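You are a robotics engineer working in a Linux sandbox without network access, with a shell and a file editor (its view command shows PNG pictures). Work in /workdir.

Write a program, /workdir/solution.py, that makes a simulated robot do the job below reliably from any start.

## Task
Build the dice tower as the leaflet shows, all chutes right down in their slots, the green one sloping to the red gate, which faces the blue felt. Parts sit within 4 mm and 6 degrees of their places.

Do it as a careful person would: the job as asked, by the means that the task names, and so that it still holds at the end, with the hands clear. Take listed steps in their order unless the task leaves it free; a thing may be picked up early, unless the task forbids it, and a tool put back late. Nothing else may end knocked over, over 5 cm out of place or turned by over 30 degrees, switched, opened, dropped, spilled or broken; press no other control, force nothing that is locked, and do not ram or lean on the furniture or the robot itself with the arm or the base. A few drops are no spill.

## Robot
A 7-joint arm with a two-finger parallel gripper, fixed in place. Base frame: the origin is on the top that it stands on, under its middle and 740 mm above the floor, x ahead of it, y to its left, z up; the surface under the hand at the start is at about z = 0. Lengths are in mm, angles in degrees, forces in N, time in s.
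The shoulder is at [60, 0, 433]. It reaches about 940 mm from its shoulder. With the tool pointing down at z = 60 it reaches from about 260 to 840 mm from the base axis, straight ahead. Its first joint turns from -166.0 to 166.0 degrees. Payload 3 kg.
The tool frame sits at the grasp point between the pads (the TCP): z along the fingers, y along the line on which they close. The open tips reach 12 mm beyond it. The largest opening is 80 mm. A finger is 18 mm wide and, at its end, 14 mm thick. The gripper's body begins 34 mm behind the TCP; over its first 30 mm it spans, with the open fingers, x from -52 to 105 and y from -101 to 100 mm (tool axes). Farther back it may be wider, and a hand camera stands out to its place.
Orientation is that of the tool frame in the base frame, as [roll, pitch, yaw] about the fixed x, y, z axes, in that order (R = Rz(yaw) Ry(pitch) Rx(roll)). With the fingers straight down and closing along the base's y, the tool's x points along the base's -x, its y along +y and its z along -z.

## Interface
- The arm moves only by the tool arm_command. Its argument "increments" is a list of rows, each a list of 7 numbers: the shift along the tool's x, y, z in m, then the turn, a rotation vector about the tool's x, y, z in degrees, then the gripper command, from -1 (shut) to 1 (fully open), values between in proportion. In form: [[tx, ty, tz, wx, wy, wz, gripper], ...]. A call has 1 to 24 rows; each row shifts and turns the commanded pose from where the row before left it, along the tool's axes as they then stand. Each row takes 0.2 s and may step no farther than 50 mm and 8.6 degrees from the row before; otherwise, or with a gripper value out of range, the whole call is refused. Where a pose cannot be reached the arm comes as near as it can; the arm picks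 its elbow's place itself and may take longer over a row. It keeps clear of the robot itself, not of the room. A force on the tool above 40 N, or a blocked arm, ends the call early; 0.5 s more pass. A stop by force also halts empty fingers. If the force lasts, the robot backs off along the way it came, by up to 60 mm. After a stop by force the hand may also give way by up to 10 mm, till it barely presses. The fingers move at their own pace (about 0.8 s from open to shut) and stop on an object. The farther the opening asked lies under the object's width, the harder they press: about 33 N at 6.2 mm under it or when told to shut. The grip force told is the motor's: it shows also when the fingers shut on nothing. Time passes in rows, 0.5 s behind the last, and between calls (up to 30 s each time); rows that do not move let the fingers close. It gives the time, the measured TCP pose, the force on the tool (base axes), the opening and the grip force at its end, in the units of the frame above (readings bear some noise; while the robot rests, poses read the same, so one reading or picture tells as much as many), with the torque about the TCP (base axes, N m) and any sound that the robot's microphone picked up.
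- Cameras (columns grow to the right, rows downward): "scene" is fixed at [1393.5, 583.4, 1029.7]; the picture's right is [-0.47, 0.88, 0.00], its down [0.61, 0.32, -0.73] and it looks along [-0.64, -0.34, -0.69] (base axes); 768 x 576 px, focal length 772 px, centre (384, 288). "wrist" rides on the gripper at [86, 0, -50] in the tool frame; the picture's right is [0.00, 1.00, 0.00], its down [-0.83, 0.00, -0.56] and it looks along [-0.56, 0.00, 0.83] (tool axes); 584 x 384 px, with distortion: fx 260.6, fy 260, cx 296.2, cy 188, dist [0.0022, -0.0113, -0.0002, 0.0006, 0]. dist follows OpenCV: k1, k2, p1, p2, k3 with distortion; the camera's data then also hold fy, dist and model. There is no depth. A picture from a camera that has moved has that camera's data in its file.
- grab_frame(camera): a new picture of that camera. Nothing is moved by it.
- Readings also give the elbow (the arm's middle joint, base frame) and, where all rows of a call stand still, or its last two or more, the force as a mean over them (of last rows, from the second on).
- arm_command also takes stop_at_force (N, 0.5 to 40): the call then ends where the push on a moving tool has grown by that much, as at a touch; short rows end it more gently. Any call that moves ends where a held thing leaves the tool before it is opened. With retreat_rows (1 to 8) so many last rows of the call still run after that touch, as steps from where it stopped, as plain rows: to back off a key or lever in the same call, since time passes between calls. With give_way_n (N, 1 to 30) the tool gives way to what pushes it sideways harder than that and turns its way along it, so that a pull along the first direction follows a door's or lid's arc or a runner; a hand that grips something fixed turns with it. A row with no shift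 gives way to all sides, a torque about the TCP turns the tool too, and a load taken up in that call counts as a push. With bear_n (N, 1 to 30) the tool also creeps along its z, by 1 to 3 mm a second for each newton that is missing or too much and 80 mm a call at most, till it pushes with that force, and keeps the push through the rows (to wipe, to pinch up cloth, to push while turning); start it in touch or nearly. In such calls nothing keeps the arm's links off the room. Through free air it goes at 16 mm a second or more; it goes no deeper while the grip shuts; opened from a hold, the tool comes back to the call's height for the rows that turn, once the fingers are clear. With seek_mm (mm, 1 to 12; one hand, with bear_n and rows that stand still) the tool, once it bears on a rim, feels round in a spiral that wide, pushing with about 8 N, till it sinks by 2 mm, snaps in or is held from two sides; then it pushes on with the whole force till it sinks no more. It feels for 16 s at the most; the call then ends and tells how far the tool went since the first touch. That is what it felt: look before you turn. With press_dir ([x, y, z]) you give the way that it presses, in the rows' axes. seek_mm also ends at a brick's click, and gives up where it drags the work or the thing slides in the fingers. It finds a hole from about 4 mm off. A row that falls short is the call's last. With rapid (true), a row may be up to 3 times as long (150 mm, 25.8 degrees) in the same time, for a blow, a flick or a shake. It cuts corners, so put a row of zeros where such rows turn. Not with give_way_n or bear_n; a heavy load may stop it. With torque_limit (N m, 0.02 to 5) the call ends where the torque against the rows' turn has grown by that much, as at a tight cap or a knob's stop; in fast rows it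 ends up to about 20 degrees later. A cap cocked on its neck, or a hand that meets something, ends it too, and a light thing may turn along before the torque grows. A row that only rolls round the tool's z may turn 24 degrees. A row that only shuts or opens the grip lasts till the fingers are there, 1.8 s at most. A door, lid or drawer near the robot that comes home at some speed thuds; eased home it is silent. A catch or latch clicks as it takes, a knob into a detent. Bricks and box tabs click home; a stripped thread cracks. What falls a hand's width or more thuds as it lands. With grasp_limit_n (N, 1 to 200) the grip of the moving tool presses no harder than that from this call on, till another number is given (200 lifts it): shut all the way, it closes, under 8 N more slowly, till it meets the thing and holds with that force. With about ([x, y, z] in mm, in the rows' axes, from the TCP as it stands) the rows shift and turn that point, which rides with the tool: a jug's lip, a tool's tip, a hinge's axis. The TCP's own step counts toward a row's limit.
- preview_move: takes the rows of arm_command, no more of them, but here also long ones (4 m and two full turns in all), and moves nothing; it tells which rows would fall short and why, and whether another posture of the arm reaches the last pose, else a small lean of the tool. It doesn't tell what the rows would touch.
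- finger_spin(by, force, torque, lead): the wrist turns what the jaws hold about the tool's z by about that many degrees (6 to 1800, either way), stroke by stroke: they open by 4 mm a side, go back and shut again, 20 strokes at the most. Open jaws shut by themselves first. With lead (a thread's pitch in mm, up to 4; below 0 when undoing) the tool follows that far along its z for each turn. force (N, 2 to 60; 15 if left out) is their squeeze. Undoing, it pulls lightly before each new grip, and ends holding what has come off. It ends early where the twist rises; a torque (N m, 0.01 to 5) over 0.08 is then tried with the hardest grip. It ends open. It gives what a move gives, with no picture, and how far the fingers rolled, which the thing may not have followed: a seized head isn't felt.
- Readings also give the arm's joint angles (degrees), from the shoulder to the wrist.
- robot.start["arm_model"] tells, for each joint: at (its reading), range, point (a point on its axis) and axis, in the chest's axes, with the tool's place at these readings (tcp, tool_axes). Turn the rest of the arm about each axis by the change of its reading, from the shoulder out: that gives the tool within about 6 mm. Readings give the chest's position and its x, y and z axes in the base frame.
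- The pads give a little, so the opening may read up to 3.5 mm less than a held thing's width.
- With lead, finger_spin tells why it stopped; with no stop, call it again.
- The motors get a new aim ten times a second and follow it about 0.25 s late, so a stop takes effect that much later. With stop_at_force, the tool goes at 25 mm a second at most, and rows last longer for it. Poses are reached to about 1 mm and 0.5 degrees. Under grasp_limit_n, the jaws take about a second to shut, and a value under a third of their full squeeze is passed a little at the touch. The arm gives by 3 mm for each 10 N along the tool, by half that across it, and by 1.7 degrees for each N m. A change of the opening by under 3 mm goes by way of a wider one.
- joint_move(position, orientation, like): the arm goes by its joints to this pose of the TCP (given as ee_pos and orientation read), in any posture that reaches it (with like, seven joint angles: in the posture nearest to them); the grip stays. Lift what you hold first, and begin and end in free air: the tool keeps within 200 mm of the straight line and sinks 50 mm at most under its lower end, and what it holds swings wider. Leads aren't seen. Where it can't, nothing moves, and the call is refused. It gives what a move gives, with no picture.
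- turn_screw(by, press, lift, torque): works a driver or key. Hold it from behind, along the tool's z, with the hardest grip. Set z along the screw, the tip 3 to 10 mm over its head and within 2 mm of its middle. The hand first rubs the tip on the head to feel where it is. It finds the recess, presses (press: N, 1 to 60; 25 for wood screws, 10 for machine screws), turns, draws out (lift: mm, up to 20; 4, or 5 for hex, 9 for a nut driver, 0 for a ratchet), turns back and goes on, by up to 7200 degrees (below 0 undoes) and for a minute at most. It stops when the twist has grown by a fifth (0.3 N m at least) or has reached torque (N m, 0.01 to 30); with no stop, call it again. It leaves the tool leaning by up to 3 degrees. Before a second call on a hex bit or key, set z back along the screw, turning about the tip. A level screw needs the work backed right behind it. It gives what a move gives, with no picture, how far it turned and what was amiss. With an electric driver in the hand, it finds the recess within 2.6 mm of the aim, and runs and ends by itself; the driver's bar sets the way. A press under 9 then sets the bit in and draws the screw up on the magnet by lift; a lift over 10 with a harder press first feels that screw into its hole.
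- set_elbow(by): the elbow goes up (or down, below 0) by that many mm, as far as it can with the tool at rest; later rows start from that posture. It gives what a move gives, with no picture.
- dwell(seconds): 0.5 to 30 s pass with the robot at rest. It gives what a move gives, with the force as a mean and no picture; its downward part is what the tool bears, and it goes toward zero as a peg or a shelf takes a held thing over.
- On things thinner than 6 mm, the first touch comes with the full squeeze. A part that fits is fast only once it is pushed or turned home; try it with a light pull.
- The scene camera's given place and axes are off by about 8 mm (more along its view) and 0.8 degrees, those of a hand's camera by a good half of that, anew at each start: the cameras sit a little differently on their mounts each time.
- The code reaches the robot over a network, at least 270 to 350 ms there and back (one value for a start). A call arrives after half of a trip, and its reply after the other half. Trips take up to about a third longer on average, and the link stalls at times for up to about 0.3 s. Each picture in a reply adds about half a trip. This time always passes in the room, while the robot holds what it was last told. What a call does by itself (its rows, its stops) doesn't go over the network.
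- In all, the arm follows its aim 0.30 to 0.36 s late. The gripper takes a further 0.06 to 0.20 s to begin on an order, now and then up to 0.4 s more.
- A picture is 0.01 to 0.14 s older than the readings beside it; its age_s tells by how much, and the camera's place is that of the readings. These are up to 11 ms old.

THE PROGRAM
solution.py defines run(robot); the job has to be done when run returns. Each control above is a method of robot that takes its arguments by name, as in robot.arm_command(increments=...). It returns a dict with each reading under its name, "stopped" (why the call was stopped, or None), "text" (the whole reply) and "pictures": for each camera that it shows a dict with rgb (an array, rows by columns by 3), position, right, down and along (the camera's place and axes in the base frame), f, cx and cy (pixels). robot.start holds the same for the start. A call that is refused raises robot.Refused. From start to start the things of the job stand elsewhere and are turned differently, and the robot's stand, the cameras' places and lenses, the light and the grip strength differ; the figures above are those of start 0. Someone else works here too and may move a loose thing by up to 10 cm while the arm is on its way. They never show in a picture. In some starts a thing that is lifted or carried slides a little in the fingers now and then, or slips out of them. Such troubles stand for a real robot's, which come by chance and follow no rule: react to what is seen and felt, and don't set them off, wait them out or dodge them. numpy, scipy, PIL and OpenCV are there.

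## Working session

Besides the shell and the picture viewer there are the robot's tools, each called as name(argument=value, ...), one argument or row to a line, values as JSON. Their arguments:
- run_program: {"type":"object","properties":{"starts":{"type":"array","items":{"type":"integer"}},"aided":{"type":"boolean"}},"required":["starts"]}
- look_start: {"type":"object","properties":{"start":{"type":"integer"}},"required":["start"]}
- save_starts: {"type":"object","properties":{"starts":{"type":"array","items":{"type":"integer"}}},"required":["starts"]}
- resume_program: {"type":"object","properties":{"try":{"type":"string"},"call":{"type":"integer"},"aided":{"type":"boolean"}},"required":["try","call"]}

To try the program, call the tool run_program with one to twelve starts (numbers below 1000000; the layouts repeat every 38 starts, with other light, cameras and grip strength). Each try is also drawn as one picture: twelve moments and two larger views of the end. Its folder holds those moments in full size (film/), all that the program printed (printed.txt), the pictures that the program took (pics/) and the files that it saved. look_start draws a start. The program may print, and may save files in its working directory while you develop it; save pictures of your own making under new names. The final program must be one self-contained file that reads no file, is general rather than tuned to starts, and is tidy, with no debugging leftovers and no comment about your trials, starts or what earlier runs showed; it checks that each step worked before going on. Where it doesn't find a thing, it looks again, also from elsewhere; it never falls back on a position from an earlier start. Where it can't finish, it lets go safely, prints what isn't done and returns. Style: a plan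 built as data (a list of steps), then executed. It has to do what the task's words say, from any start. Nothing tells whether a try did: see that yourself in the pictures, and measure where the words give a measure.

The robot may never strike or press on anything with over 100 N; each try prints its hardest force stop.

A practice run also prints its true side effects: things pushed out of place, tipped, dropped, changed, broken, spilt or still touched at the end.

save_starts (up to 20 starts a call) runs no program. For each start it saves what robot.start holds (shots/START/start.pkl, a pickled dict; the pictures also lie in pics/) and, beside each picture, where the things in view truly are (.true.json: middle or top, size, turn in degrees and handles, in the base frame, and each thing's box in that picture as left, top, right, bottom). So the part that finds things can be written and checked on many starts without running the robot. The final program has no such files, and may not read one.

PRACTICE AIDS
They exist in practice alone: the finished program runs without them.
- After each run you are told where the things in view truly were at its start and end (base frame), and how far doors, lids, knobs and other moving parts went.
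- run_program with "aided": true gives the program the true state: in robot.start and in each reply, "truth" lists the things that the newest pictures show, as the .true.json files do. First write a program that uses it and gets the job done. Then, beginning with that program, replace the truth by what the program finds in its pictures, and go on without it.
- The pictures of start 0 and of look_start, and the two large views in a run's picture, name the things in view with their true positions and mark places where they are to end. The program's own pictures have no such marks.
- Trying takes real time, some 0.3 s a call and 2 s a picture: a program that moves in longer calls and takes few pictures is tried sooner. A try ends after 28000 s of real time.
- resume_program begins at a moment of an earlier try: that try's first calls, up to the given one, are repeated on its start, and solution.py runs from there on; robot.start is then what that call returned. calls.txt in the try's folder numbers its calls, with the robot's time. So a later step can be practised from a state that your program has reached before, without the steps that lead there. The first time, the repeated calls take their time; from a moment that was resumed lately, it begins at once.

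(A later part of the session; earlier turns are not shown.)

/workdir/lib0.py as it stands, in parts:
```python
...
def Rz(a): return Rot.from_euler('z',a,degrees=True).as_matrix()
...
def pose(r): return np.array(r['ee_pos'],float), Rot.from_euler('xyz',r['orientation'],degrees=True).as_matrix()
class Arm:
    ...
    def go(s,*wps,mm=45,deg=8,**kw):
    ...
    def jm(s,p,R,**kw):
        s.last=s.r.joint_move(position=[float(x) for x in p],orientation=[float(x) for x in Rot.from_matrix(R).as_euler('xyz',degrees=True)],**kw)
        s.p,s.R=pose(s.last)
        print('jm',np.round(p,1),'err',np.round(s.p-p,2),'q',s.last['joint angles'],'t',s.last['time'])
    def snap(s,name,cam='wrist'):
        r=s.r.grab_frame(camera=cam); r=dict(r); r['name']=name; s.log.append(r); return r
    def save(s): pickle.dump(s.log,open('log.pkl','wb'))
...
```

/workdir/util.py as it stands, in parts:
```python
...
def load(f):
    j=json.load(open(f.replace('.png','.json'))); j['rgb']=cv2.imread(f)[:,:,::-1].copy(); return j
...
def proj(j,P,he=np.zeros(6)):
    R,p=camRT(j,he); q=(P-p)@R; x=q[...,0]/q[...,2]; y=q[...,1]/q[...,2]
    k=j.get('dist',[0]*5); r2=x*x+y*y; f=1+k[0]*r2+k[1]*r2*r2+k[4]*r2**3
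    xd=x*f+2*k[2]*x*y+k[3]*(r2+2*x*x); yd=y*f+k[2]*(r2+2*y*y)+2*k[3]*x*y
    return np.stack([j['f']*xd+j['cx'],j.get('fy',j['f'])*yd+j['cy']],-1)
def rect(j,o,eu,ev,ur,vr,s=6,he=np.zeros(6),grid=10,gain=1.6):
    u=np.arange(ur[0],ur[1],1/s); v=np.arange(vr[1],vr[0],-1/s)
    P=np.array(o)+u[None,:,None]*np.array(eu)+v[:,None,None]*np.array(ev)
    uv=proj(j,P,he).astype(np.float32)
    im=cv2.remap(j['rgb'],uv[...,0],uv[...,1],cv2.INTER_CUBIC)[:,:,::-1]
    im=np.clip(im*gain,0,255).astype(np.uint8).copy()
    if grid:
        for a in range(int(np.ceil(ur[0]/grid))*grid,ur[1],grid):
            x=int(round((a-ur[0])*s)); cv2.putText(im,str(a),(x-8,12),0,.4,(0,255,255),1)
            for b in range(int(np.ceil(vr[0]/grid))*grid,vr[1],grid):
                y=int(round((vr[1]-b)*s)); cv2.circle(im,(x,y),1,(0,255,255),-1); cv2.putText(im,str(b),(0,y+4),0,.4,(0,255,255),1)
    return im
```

View /workdir/v/a.jpg

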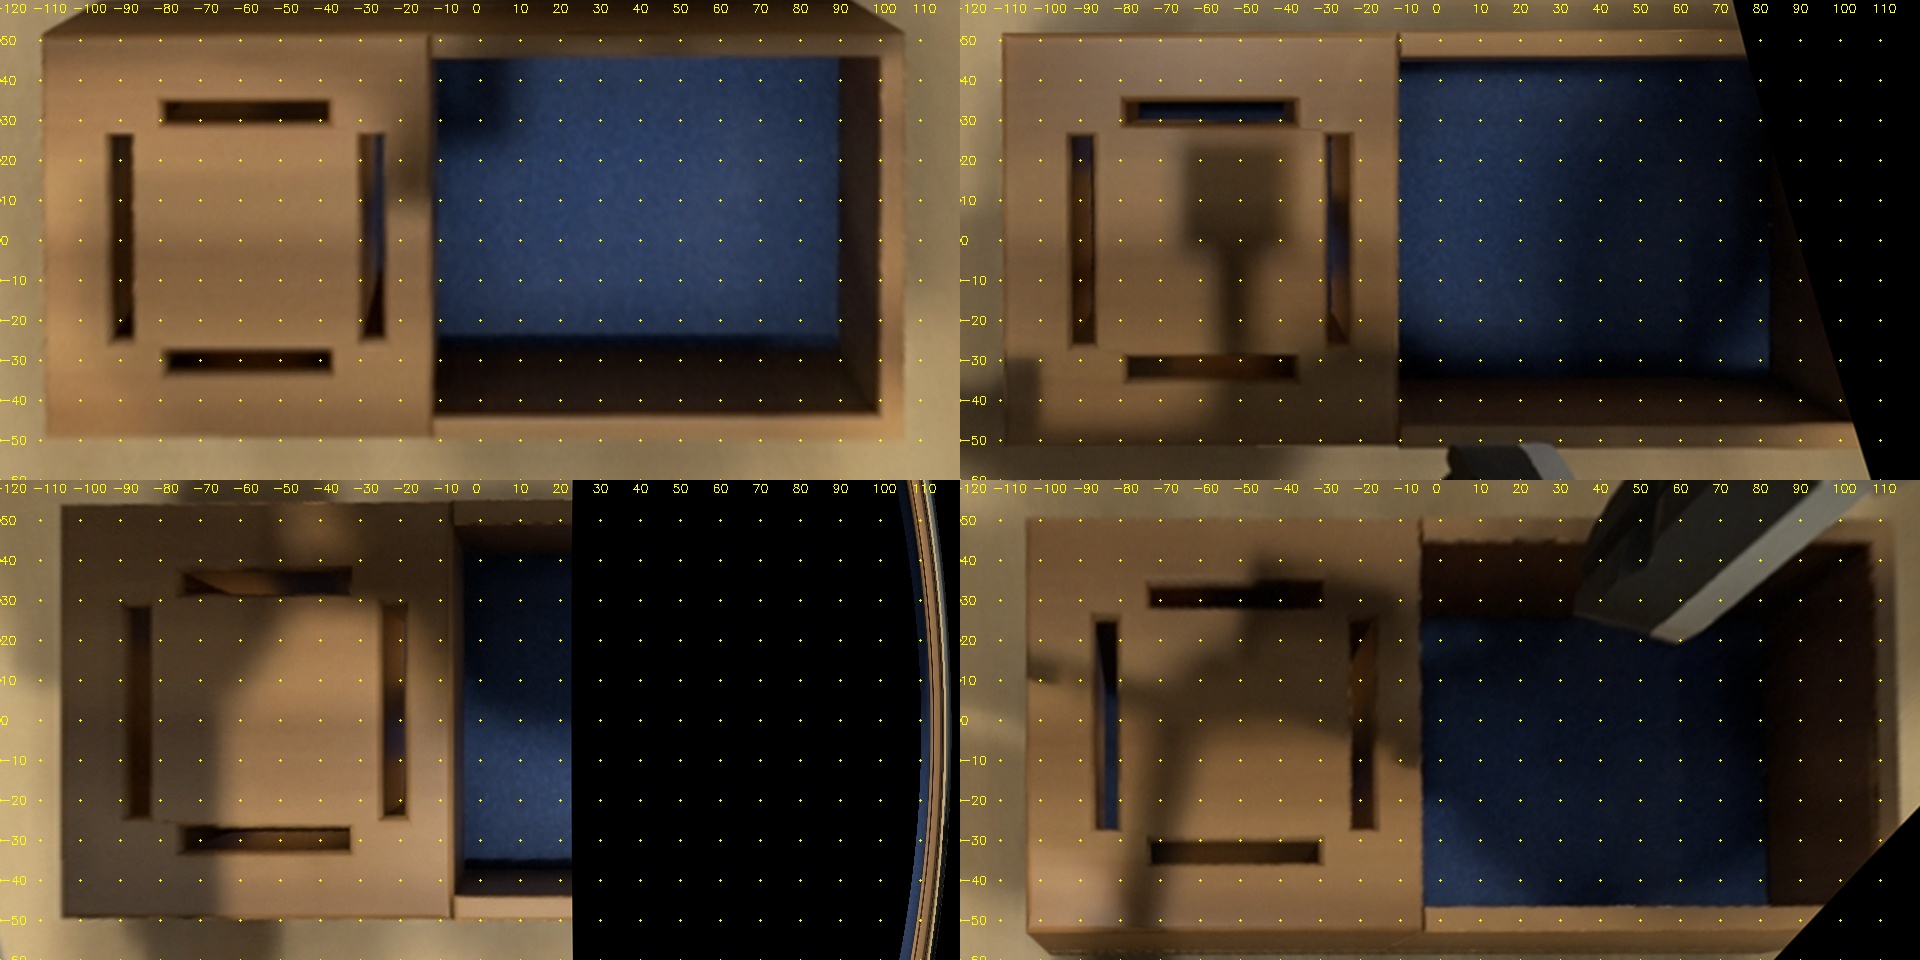

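```bash
cd /workdir; cat > fit0.py <<'E'
from util import *
from scipy.optimize import least_squares
from scipy.ndimage import map_coordinates
def samp(segs,step=3,margin=1.2):
    out=[]
    for k,(a,b) in enumerate(segs):
        L=np.linalg.norm(np.subtract(b,a)); n=max(1,int((L-2*margin)/step))
        for i in range(n): out.append((k,(margin+(i+.5)*(L-2*margin)/n)/L))
    return np.array([o[0] for o in out]),np.array([o[1] for o in out])
def pts(segs,k,t):
    S=np.array(segs,float); d=S[k,1]-S[k,0]
    return S[k,0]+d*t[:,None], d/np.linalg.norm(d,axis=1)[:,None]
def measure(j,P,D,he,rng):
    uv=proj(j,P,he); t=proj(j,P+D*.5,he)-uv; t/=np.linalg.norm(t,axis=1)[:,None]; n=np.stack([-t[:,1],t[:,0]],1)
    s=np.arange(-rng-1,rng+1.01,.25)
    g=uv[:,None,None]+s[None,:,None,None]*n[:,None,None]+np.array([-1.5,0,1.5])[None,None,:,None]*t[:,None,None]
    g=g.astype(np.float32)
    im=cv2.remap(j['rgb'].astype(np.float32),g[...,0].reshape(len(P),-1),g[...,1].reshape(len(P),-1),cv2.INTER_CUBIC).reshape(len(P),len(s),3,3).mean(2)
    d=np.linalg.norm(im[:,4:]-im[:,:-4],axis=2); ss=s[2:-2]
    w=d*np.exp(-.5*(ss/rng)**2); i=np.clip(w.argmax(1),1,len(ss)-2); r=np.arange(len(P))
    a,b,c=d[r,i-1],d[r,i],d[r,i+1]
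    off=ss[i]+.25*np.clip(.5*(a-c)/np.minimum(a-2*b+c,-1e-6),-1,1)
    ok=(b>6)&(uv[:,0]>5)&(uv[:,0]<578)&(uv[:,1]>5)&(uv[:,1]<378)&(np.abs(off)<rng)
    return uv+off[:,None]*n,n,ok
def rectsegs(x0,x1,y0,y1,z): 
    c=[(x0,y0,z),(x1,y0,z),(x1,y1,z),(x0,y1,z)]; return [(c[i],c[(i+1)%4]) for i in range(4)]
E
cat > cal1.py <<'E'
from fit0 import *
F=sorted(glob.glob('runs/005_start24/pics/*wrist.png'))[1:]
J=[load(f) for f in F][:6]
def model(x):
    cx,sy,sl,sw,ex,el,ew,pl,rim=x[10:19]; z=28+x[9]
    s=rectsegs(-105,105,-50,50,z)+rectsegs(pl,105-rim,-50+rim,50-rim,z)
    for g in(-1,1):
        s+=rectsegs(cx-sl/2,cx+sl/2,g*sy-sw/2,g*sy+sw/2,z)+rectsegs(cx+g*ex-ew/2,cx+g*ex+ew/2,-el/2,el/2,z)
    return np.array(s)@Rz(120+x[8]).T+[564+x[6],113+x[7],0]
x=np.array([0,0,0,0,0,0,0,0,0,0,-55,31,41,6,31,51,6,-9.5,6.])
k,t=samp(model(x))
for it,rng in enumerate([12,12,8,6,4,3,2,2,2]):
    P,D=pts(model(x),k,t); M=[measure(j,P,D,x[:6],rng) for j in J]
    x0=x.copy()
    def res(y):
        P,_=pts(model(y),k,t)
        r=[(((proj(j,P,y[:6])-m[0])*m[1]).sum(1))[m[2]] for j,m in zip(J,M)]
        return np.concatenate(r+[(y[10:]-x0[10:])*(30 if it<5 else .01),y[:3]/5,y[3:6]/.5])
    o=least_squares(res,x,loss='cauchy',f_scale=rng/6); x=o.x
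    print(np.round(x,2),np.median(np.abs(o.fun)))
np.save('he24.npy',x[:6])
R=Rz(120+x[8])
a=[rect(J[i],[564+x[6],113+x[7],28+x[9]],R[:,0],R[:,1],(-110,0),(-55,55),s=8,gain=1.2,he=x[:6]) for i in (1,3)]
cv2.imwrite('v/a.jpg',np.hstack(a[:2]))
J=[load(f) for f in F]
R=Rz(50)
a=[rect(J[i],np.array([372,-182,8.4])-R[:,1]*2.5,R[:,0],[0,0,1],(-40,40),(0,185),s=6,gain=2,he=x[:6]) for i in (6,7,8)]
a.append(np.vstack([rect(J[10],np.array(c)-R[:,1]*2.5,R[:,0],[0,0,1],(-45,45),(-5,87.5),s=6,gain=2,he=x[:6]) for c in ([443,-97,8.4],[336,-7,8.4])]))
cv2.imwrite('v/b.jpg',np.hstack(a))
E
python3 cal1.py
```

```text
[ 2.820e+00 -1.060e+00  5.120e+00 -5.400e-01 -4.000e-02  9.000e-02
  4.000e-02  8.300e-01  7.000e-02 -5.900e-01 -5.499e+01  3.096e+01
  4.100e+01  5.960e+00  3.071e+01  5.100e+01  5.040e+00 -9.910e+00
  5.430e+00] 0.7381067344793185
[ 2.970e+00 -9.000e-01  5.340e+00 -4.800e-01 -5.000e-02  1.100e-01
  3.000e-02  8.100e-01  3.000e-02 -6.900e-01 -5.496e+01  3.090e+01
  4.099e+01  5.910e+00  3.071e+01  5.100e+01  5.110e+00 -9.910e+00
  5.450e+00] 0.6949796115180757
[  3.31  -0.57   5.54  -0.36  -0.18   0.12   0.07   0.81  -0.    -0.66
 -54.98  30.85  40.99   5.88  30.77  51.     5.52  -9.92   5.57] 0.5123514186537271
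[ 3.410e+00 -4.500e-01  5.570e+00 -3.200e-01 -2.200e-01  1.100e-01
  7.000e-02  8.200e-01 -1.000e-02 -6.100e-01 -5.501e+01  3.083e+01
  4.099e+01  5.710e+00  3.079e+01  5.099e+01  5.530e+00 -9.930e+00
  5.600e+00] 0.4463453458020236
[ 3.460e+00 -3.100e-01  5.700e+00 -2.500e-01 -2.400e-01  1.000e-01
 -0.000e+00  9.000e-01  1.000e-02 -7.100e-01 -5.515e+01  3.080e+01
  4.098e+01  5.700e+00  3.080e+01  5.099e+01  5.540e+00 -1.006e+01
  5.660e+00] 0.4060873831483287
[ 3.510e+00 -2.600e-01  5.840e+00 -2.100e-01 -2.600e-01  1.000e-01
 -5.000e-02  9.400e-01  1.000e-02 -8.600e-01 -5.522e+01  3.076e+01
  4.053e+01  5.580e+00  3.081e+01  5.050e+01  5.560e+00 -1.012e+01
  5.710e+00] 0.3793054895941089
[ 3.590e+00 -2.800e-01  5.990e+00 -1.900e-01 -2.900e-01  8.000e-02
 -9.000e-02  9.600e-01  4.000e-02 -1.020e+00 -5.528e+01  3.075e+01
  4.054e+01  5.570e+00  3.081e+01  5.045e+01  5.540e+00 -1.016e+01
  5.740e+00] 0.3612920763146702
[ 3.600e+00 -2.800e-01  5.990e+00 -1.900e-01 -2.900e-01  8.000e-02
 -9.000e-02  9.600e-01  4.000e-02 -1.020e+00 -5.527e+01  3.075e+01
  4.054e+01  5.560e+00  3.080e+01  5.048e+01  5.540e+00 -1.016e+01
  5.750e+00] 0.363245383800633
[ 3.600e+00 -2.800e-01  5.990e+00 -1.900e-01 -2.900e-01  8.000e-02
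 -9.000e-02  9.500e-01  4.000e-02 -1.020e+00 -5.527e+01  3.075e+01
  4.054e+01  5.560e+00  3.081e+01  5.045e+01  5.540e+00 -1.016e+01
  5.750e+00] 0.3583796664004776Traceback (most recent call last):
  File "/workdir/cal1.py", line 28, in <module>
    a.append(np.vstack([rect(J[10],np.array(c)-R[:,1]*2.5,R[:,0],[0,0,1],(-45,45),(-5,87.5),s=6,gain=2,he=x[:6]) for c in ([443,-97,8.4],[336,-7,8.4])]))
                        ~~~~^^^^^^^^^^^^^^^^^^^^^^^^^^^^^^^^^^^^^^^^^^^^^^^^^^^^^^^^^^^^^^^^^^^^^^^^^^^^^^^^^^^^
  File "/workdir/util.py", line 22, in rect
    for b in range(int(np.ceil(vr[0]/grid))*grid,vr[1],grid):
             ~~~~~^^^^^^^^^^^^^^^^^^^^^^^^^^^^^^^^^^^^^^^^^^
TypeError: 'float' object cannot be interpreted as an integer
```

View /workdir/v/b.jpg

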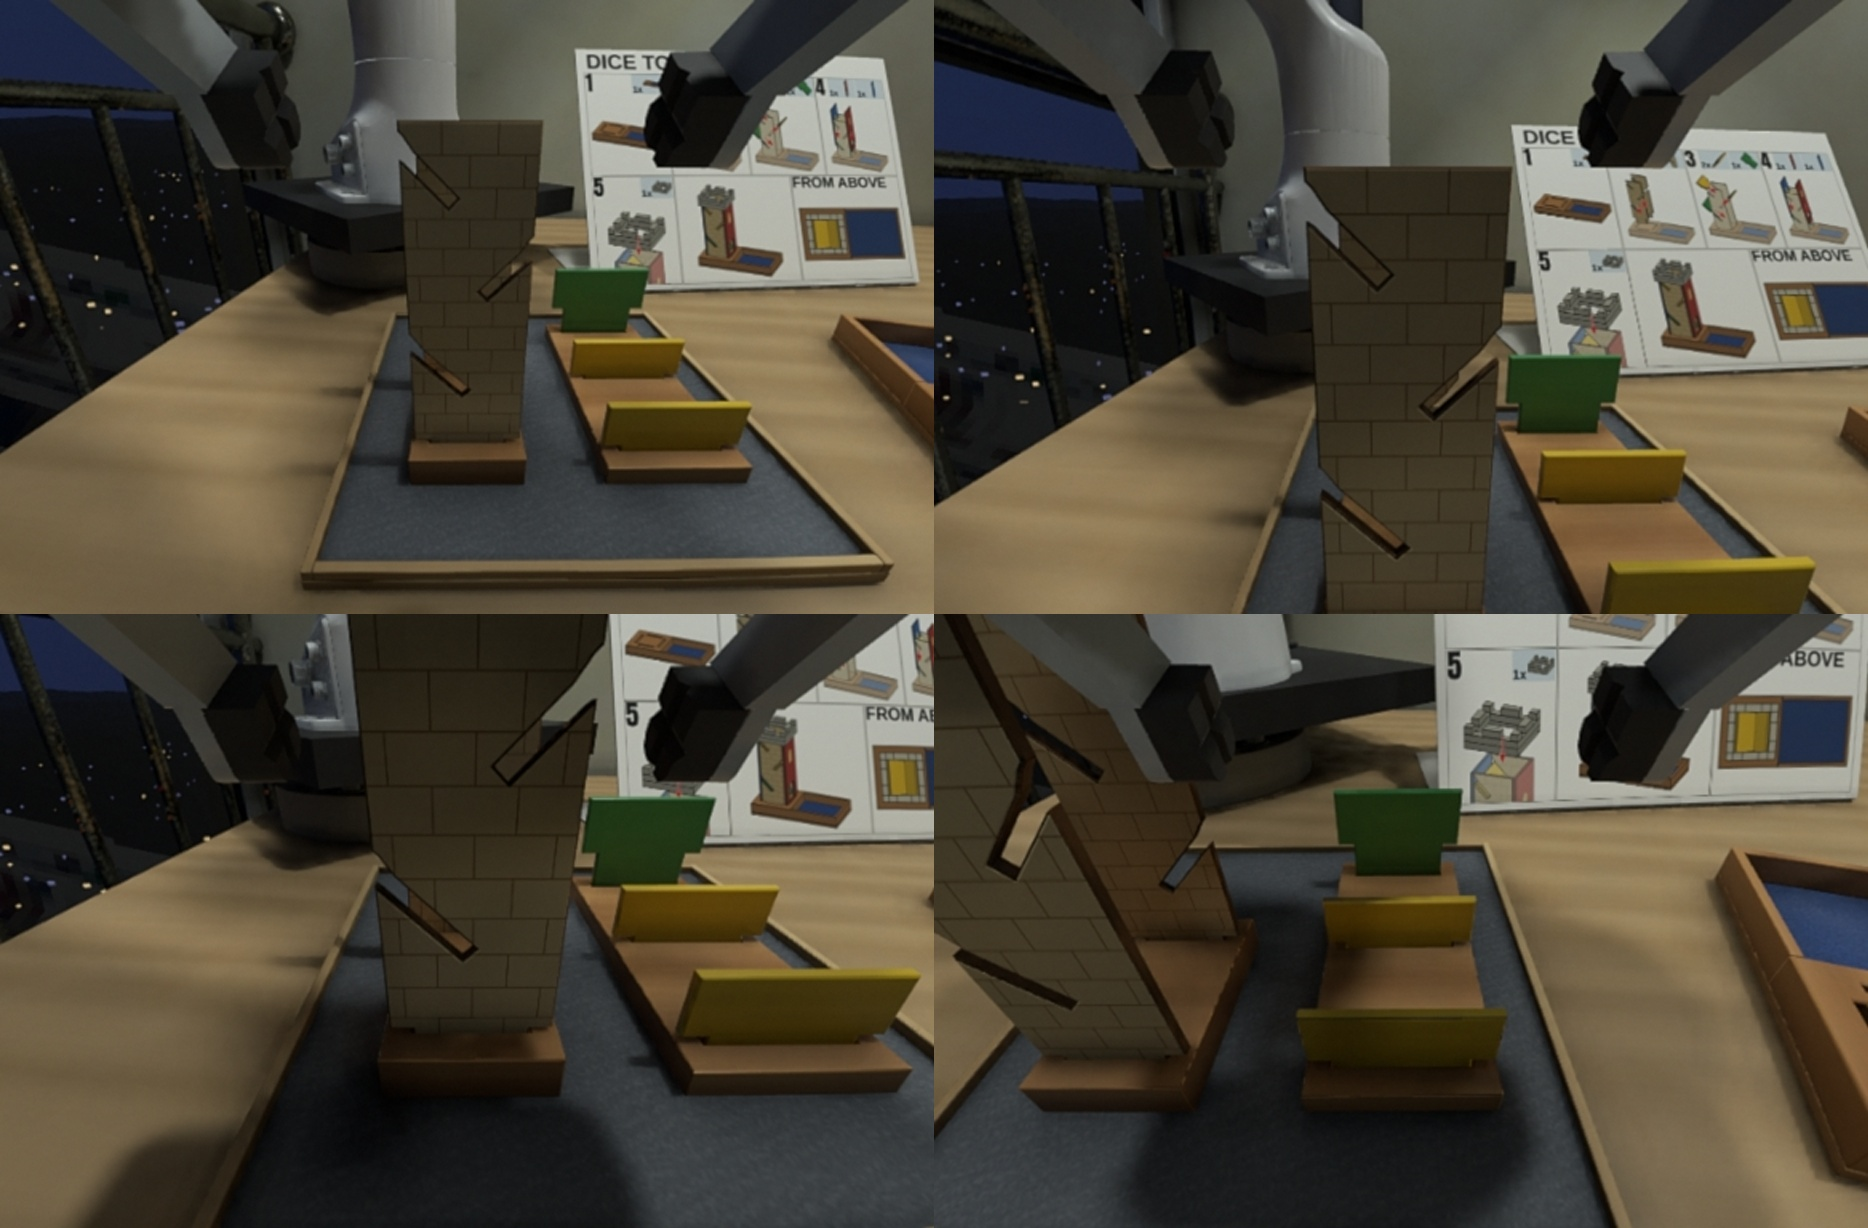

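```bash
cd /workdir; sed -i 's/(-5,87.5)/(-5,88)/; s/(0,185),s=6/(0,186),s=6/; s/^    print(np.round(x,2).*$//' cal1.py; python3 cal1.py
```

```text
(no output)
```

View /workdir/v/b.jpg

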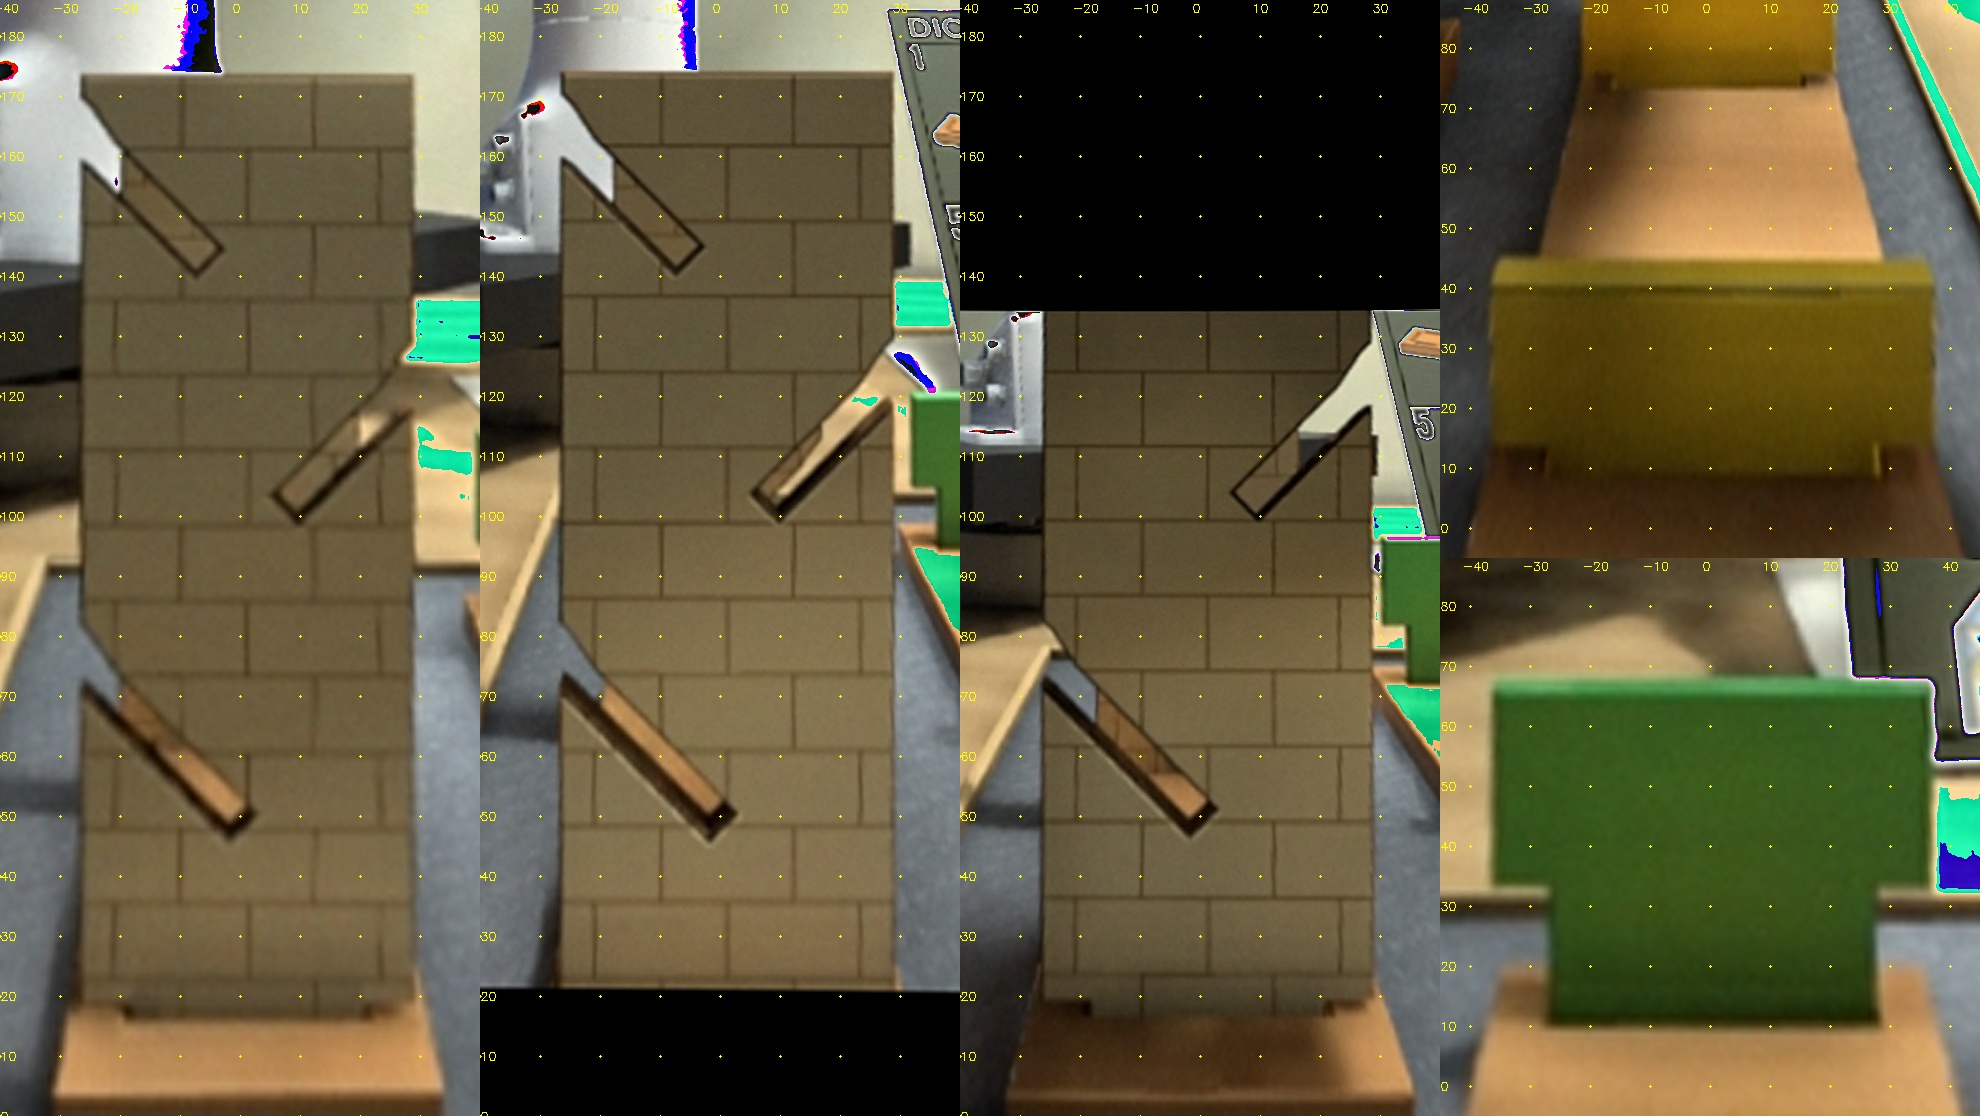

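```bash
cd /workdir; sed -i 's/im=np.clip(im\*gain,0,255)/im=np.clip(im*float(gain),0,255)/' util.py; cat lib0.py > solution.py; cat >> solution.py <<'E'
def run(robot):
    A=Arm(robot)
    A.go((A.p+[0,0,120],A.R))
    c=robot.start['pictures']['scene']; a=np.array(c['along']); print(a,c['right'],c['down'])
    rt=np.array(c['right']); dn=np.array(c['down'])
    z=np.array([1.,0,0]); z=z-a*(z@a); z/=np.linalg.norm(z)
    p=np.array(c['position'])+a*480+z*90
    for name,x in (('x',-a),('y',np.cross(a,z)),('mx',a)):
        R=np.array([x,np.cross(z,x),z]).T
        try:
            A.jm(p,R); robot.dwell(seconds=.5); A.snap(name,'scene'); A.log[-1]['pose']=(A.p,A.R)
        except robot.Refused as e: print(name,e)
    R=np.array([rt,np.cross(-a,rt),-a]).T
    for k in range(4):
        try:
            A.jm(np.array(c['position'])+a*330,R@Rz(90*k)); robot.dwell(seconds=.5); A.snap('z','scene'); A.log[-1]['pose']=(A.p,A.R); break
        except robot.Refused as e: print(e)
    r=robot.preview_move(increments=[[0,0,-.1,0,0,0,1],[0,0,.6,0,0,0,1]]); print({k:v for k,v in r.items() if k!='truth'})
    A.save()
E
```

```text
(no output)
```

run_program(
  starts=[24],
)

```text
start 24: the program ran to its end; ended at 28 s after 15 calls; force stops 0; side effects: none; picture: runs/006_start24/film.png
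truly, at the start (base frame, mm): tower base middle [564.0, 113.0, 14.0], turned 120.0 degrees; long chute middle [336.0, -7.0, 42.0], turned 50.0 degrees; short chute middle [390.0, -52.0, 29.0], turned 50.0 degrees; short chute middle [443.0, -97.0, 29.0], turned 50.0 degrees; slotted side wall middle [372.0, -182.0, 95.0], turned 50.0 degrees; slotted side wall middle [319.0, -136.0, 95.0], turned -130.0 degrees; blue end wall middle [726.0, 327.0, 95.0], turned 43.0 degrees; red gate wall middle [774.0, 276.0, 95.0], turned 43.0 degrees; tower crown middle [824.0, 373.0, 23.0], turned 73.0 degrees; dice tower leaflet middle [307.0, 333.0, 133.0], turned 54.0 degrees
truly, at the end (base frame, mm): tower base middle [564.0, 113.0, 14.0], turned 120.0 degrees; long chute middle [336.0, -7.0, 42.0], turned 50.0 degrees; short chute middle [390.0, -52.0, 29.0], turned 50.0 degrees; short chute middle [443.0, -97.0, 29.0], turned 50.0 degrees; slotted side wall middle [372.0, -182.0, 95.0], turned 50.0 degrees; slotted side wall middle [319.0, -136.0, 95.0], turned -130.0 degrees; blue end wall middle [726.0, 327.0, 95.0], turned 43.0 degrees; red gate wall middle [774.0, 276.0, 95.0], turned 43.0 degrees; tower crown middle [824.0, 373.0, 23.0], turned 73.0 degrees
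go [314.8 291.1 448.8] err [-0.1  0.3  1.5] [ 0.1 -0.1 -0. ] F [0.0, -0.9, -0.2] w 80.2 q [45.8, -29.4, 2.7, 145.0, 1.5, 64.3, 47.5] [] t 1.5
[-0.2487  0.2101 -0.9455] [0.6454 0.7639 0.    ] [ 0.7222 -0.6102 -0.3256]
jm [729.8  15.7 585.5] err [ 0.3  -0.   -0.01] q [-91.4, -32.1, 86.1, 113.2, 130.3, 20.2, 90.7] t 6.5
jm [729.8  15.7 585.5] err [-0.2  -0.5  -0.01] q [-84.3, 46.7, 96.8, 114.5, -129.3, 24.4, 10.3] t 15.7
jm [729.8  15.7 585.5] err [0.6  0.1  0.39] q [-91.5, -35.1, 85.1, 113.8, 129.5, 22.2, -86.1] t 24.7
it found no way there; nothing moved
it found no way there; nothing moved
it found no way there; nothing moved
it found no way there; nothing moved
{'stopped': None, 'text': 'would fall short: row 2 (row 2: joint 1 at its end (1 is at the shoulder); short by 225.0 mm and 0.0 degrees; no clear posture reaches the last pose from here)', 'would fall short': 'row 2 (row 2: joint 1 at its end (1 is at the shoulder); short by 225.0 mm and 0.0 degrees; no clear posture reaches the last pose from here)', 'pictures': {}}
```

```bash
cd /workdir; python3 - <<'E'
from util import *
L=pickle.load(open('runs/006_start24/log.pkl','rb'))
a=[]
for l in L:
    p,R=l['pose']; j=l['pictures']['scene']
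    eu=R[:,0] if l['name']=='y' else R[:,1]
    a.append(rect(j,p,eu,-R[:,2],(-130,130),(-30,300),s=2.4,gain=1.3,grid=20))
cv2.imwrite('v/a.jpg',np.hstack(a))
E
```

```text
(no output)
```

View /workdir/v/a.jpg

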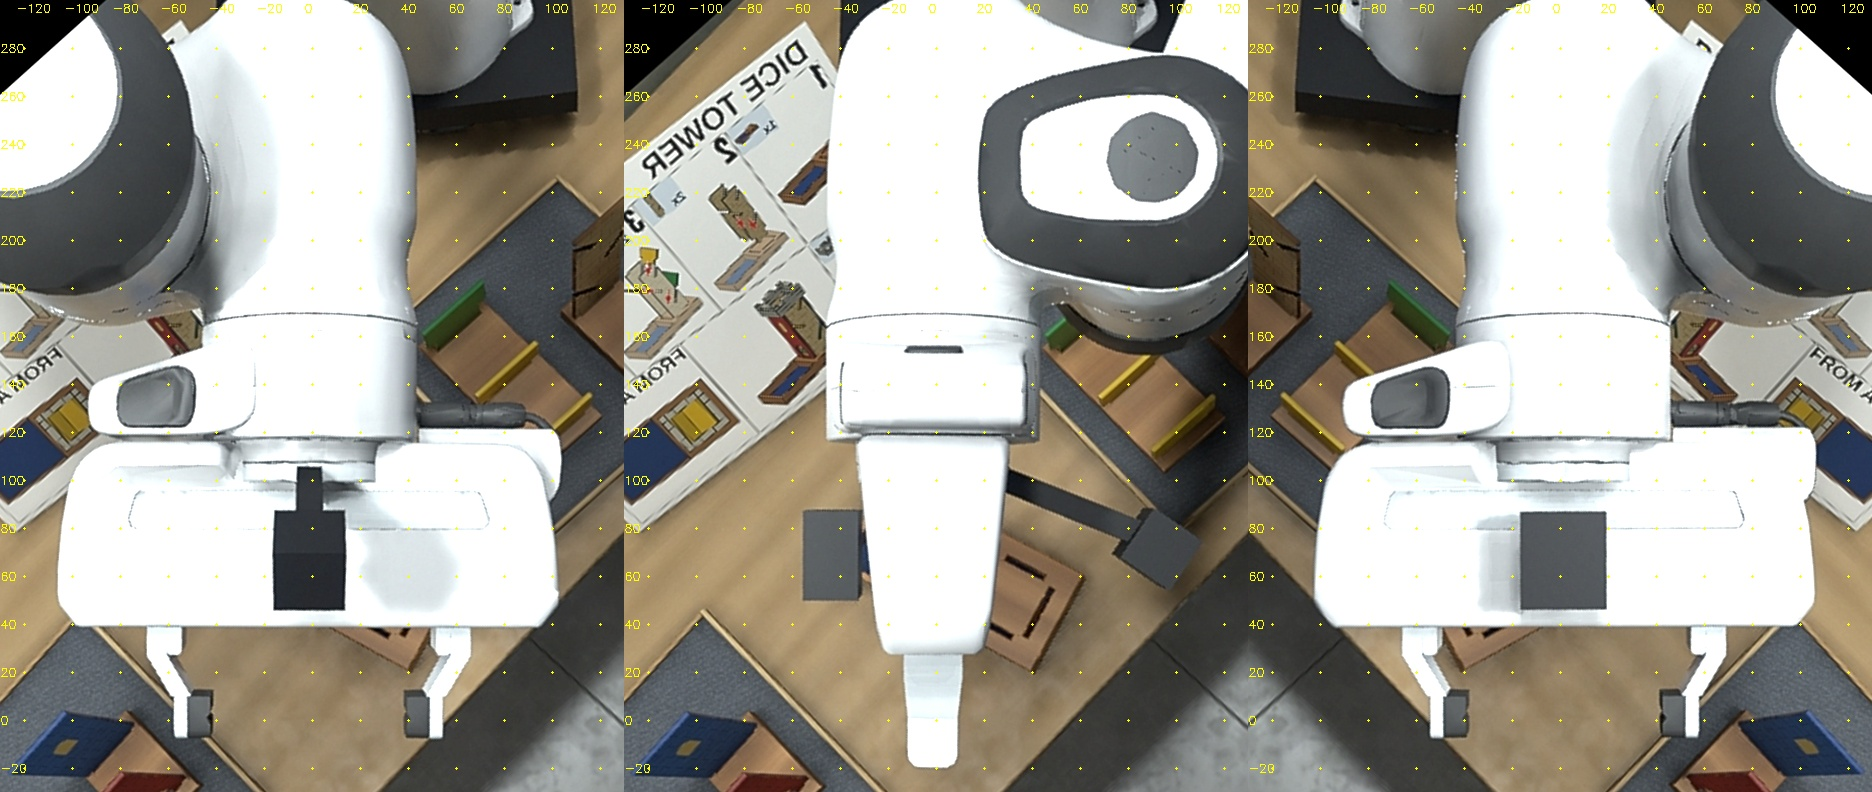

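```bash
cd /workdir; python3 - <<'E'
from util import *
for s in range(0,38,3):
    d=pickle.load(open(f'shots/{s}/start.pkl','rb')); m=d['arm_model']; w=d['pictures']['wrist']
    p,R=pose(d); P=np.array(m['point']); A=np.array(m['axis'])
    print(s,d['chest position'],np.round(np.array(m['tcp'])+d['chest position']-p,1),P[0],np.round(R.T@(P[5]-m['tcp']),1),np.round(np.linalg.norm(P[3]-P[1]),1),np.round(np.linalg.norm(P[4]-P[3]),1),m['range'][5],m['range'][6],'cam',np.round(R.T@(w['position']-p),1),np.round(R.T@w['along'],3),w['f'],w['cx'],w['cy'],w['rgb'].shape,w['dist'][:2], d['pictures']['scene'].get('dist'))
import collections
for s in range(38):
    L=json.load(open(f'shots/{s}/pics/000_scene.true.json'))['things']+json.load(open(f'shots/{s}/pics/000_wrist.true.json'))['things']
    if s<2 or s==28:
        for t in L:
            if 'tray' in t['name']: print(s,t)
print(collections.Counter((t['name'],tuple(t['size']),tuple(t['foot_top_z']),t['tilt']) for s in range(38) for t in json.load(open(f'shots/{s}/pics/000_scene.true.json'))['things']))
E
```

```text
0 [-0.2, 0.2, 432.9] [-0.2  0.2 -0.1] [60.  0.  0.] [  40.3  -78.2 -207. ] 326.6 392.7 [-33.0, 179.0] [-209.0, 119.0] cam [ 86.1  -0.9 -50. ] [-0.562 -0.     0.827] 260.6 296.2 188.0 (384, 584, 3) [ 0.0022 -0.0113] None
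3 [-0.1, -0.0, 433.2] [-0.2  0.1  0.2] [60.  0.  0.] [  57.7   66.5 -207. ] 326.6 392.8 [-33.0, 179.0] [-209.0, 119.0] cam [ 86.2  -0.2 -50.2] [-0.563  0.001  0.826] 260.6 296.2 188.0 (384, 584, 3) [ 0.0022 -0.0113] None
6 [-0.0, 0.0, 432.7] [ 0.  -0.1 -0.2] [60.  0.  0.] [  65.7  -58.5 -207. ] 326.6 392.8 [-33.0, 179.0] [-209.0, 119.0] cam [ 86.4   0.5 -50.2] [-0.563 -0.002  0.826] 260.6 296.2 188.0 (384, 584, 3) [ 0.0022 -0.0113] None
9 [-0.2, 0.1, 432.9] [-0.2 -0.1  0. ] [60.  0.  0.] [  87.9   -2.8 -207. ] 326.6 392.7 [-33.0, 179.0] [-209.0, 119.0] cam [ 85.8  -0.8 -50.4] [-0.562  0.002  0.827] 260.6 296.2 188.0 (384, 584, 3) [ 0.0022 -0.0113] None
12 [-0.1, 0.1, 433.0] [-0.   0.1  0.2] [60.  0.  0.] [  86.9  -13.4 -207. ] 326.6 392.8 [-33.0, 179.0] [-209.0, 119.0] cam [ 85.6   0.6 -50.3] [-0.562  0.003  0.827] 260.6 296.2 188.0 (384, 584, 3) [ 0.0022 -0.0113] None
15 [-0.0, -0.1, 433.1] [ 0.  -0.2  0.1] [60.  0.  0.] [  65.3  -58.9 -207. ] 326.6 392.7 [-33.0, 179.0] [-209.0, 119.0] cam [ 85.8   0.8 -50. ] [-0.562  0.002  0.827] 260.6 296.2 188.0 (384, 584, 3) [ 0.0022 -0.0113] None
18 [0.0, -0.0, 433.0] [ 0.1 -0.3  0. ] [60.  0.  0.] [  55.7  -68.1 -207. ] 326.7 392.8 [-33.0, 179.0] [-209.0, 119.0] cam [ 85.7  -0.4 -50.4] [-0.564 -0.001  0.826] 260.6 296.2 188.0 (384, 584, 3) [ 0.0022 -0.0113] None
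21 [-0.0, -0.0, 433.1] [ 0.1 -0.1  0.1] [60.  0.  0.] [  -2.7  -88.1 -206.9] 326.6 392.8 [-33.0, 179.0] [-209.0, 119.0] cam [ 86.1   0.6 -50.2] [-0.562  0.001  0.827] 260.6 296.2 188.0 (384, 584, 3) [ 0.0022 -0.0113] None
24 [0.1, -0.1, 432.8] [ 0.5 -0.1 -0.1] [60.  0.  0.] [  59.2  -65.4 -206.9] 326.6 392.8 [-33.0, 179.0] [-209.0, 119.0] cam [ 85.9   0.5 -50.4] [-0.562  0.001  0.827] 260.6 296.2 188.0 (384, 584, 3) [ 0.0022 -0.0113] None
27 [-0.0, -0.2, 432.8] [-0.2  0.  -0.4] [60.  0.  0.] [  72.1  -50.4 -207. ] 326.6 392.8 [-33.0, 179.0] [-209.0, 119.0] cam [ 86.1  -0.5 -50.1] [-0.563 -0.     0.826] 260.6 296.2 188.0 (384, 584, 3) [ 0.0022 -0.0113] None
30 [0.1, -0.1, 433.1] [ 0.1 -0.2  0. ] [60.  0.  0.] [  87.9    6.  -207. ] 326.6 392.8 [-33.0, 179.0] [-209.0, 119.0] cam [ 86.9   0.1 -50.1] [-0.562 -0.     0.827] 260.6 296.2 188.0 (384, 584, 3) [ 0.0022 -0.0113] None
33 [0.1, -0.0, 432.9] [ 0.1  0.  -0. ] [60.  0.  0.] [  84.5   24.3 -207. ] 326.6 392.7 [-33.0, 179.0] [-209.0, 119.0] cam [ 86.7   0.5 -50.2] [-0.563  0.     0.827] 260.6 296.2 188.0 (384, 584, 3) [ 0.0022 -0.0113] None
36 [-0.0, 0.0, 433.0] [-0.2  0.   0.2] [60.  0.  0.] [  76.    44.2 -207. ] 326.6 392.8 [-33.0, 179.0] [-209.0, 119.0] cam [ 85.5  -0.1 -50.2] [-0.562 -0.001  0.827] 260.6 296.2 188.0 (384, 584, 3) [ 0.0022 -0.0113] None
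1 {'name': 'tower wall tray', 'centre': [155.0, 358.0, 13.0], 'size': [250.0, 260.0, 26.0], 'yaw': -176.0, 'tilt': 0, 'foot_top_z': [0.0, 26.0], 'box': [495, 273, 696, 485]}
1 {'name': 'tower chute tray', 'centre': [772.0, 323.0, 13.0], 'size': [250.0, 260.0, 26.0], 'yaw': -161.0, 'tilt': 0, 'foot_top_z': [0.0, 26.0], 'box': [179, 122, 350, 281]}
1 {'name': 'tower wall tray', 'centre': [155.0, 358.0, 13.0], 'size': [250.0, 260.0, 26.0], 'yaw': -176.0, 'tilt': 0, 'foot_top_z': [0.0, 26.0]}
1 {'name': 'tower chute tray', 'centre': [772.0, 323.0, 13.0], 'size': [250.0, 260.0, 26.0], 'yaw': -161.0, 'tilt': 0, 'foot_top_z': [0.0, 26.0], 'box': [233, 231, 401, 339]}
Counter({('short chute', (74.0, 5.0, 41.0), (8.0, 49.0), 0): 76, ('slotted side wall', (56.0, 5.0, 174.0), (8.0, 183.0), 0): 75, ('tower base', (210.0, 100.0, 28.0), (0.0, 28.0), 0): 38, ('blue end wall', (66.0, 5.0, 174.0), (8.0, 183.0), 0): 38, ('red gate wall', (66.0, 5.0, 174.0), (8.0, 183.0), 0): 38, ('long chute', (74.0, 5.0, 68.0), (8.0, 76.0), 0): 37, ('tower crown', (78.0, 78.0, 30.0), (8.0, 38.0), 0): 34, ('dice tower leaflet', (420.0, 193.0, 265.0), (0.0, 265.0), 0): 20, ('tower chute tray', (250.0, 260.0, 26.0), (0.0, 26.0), 0): 20, ('tower wall tray', (250.0, 260.0, 26.0), (0.0, 26.0), 0): 12, ('tower crown', (78.0, 78.0, 30.0), (0.0, 30.0), 0): 4})
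```

```bash
cd /workdir; python3 - <<'E'
from util import *
a=[]
for s in (5,16,31,24,30,10):
    d=pickle.load(open(f'shots/{s}/start.pkl','rb'))
    a.append(rect(d['pictures']['scene'],[0,0,100],[1,0,0],[0,1,0],(-250,350),(-250,250),s=1,gain=2,grid=50))
cv2.imwrite('v/a.jpg',np.vstack([np.hstack(a[:3]),np.hstack(a[3:])]))
E
```

```text
(no output)
```

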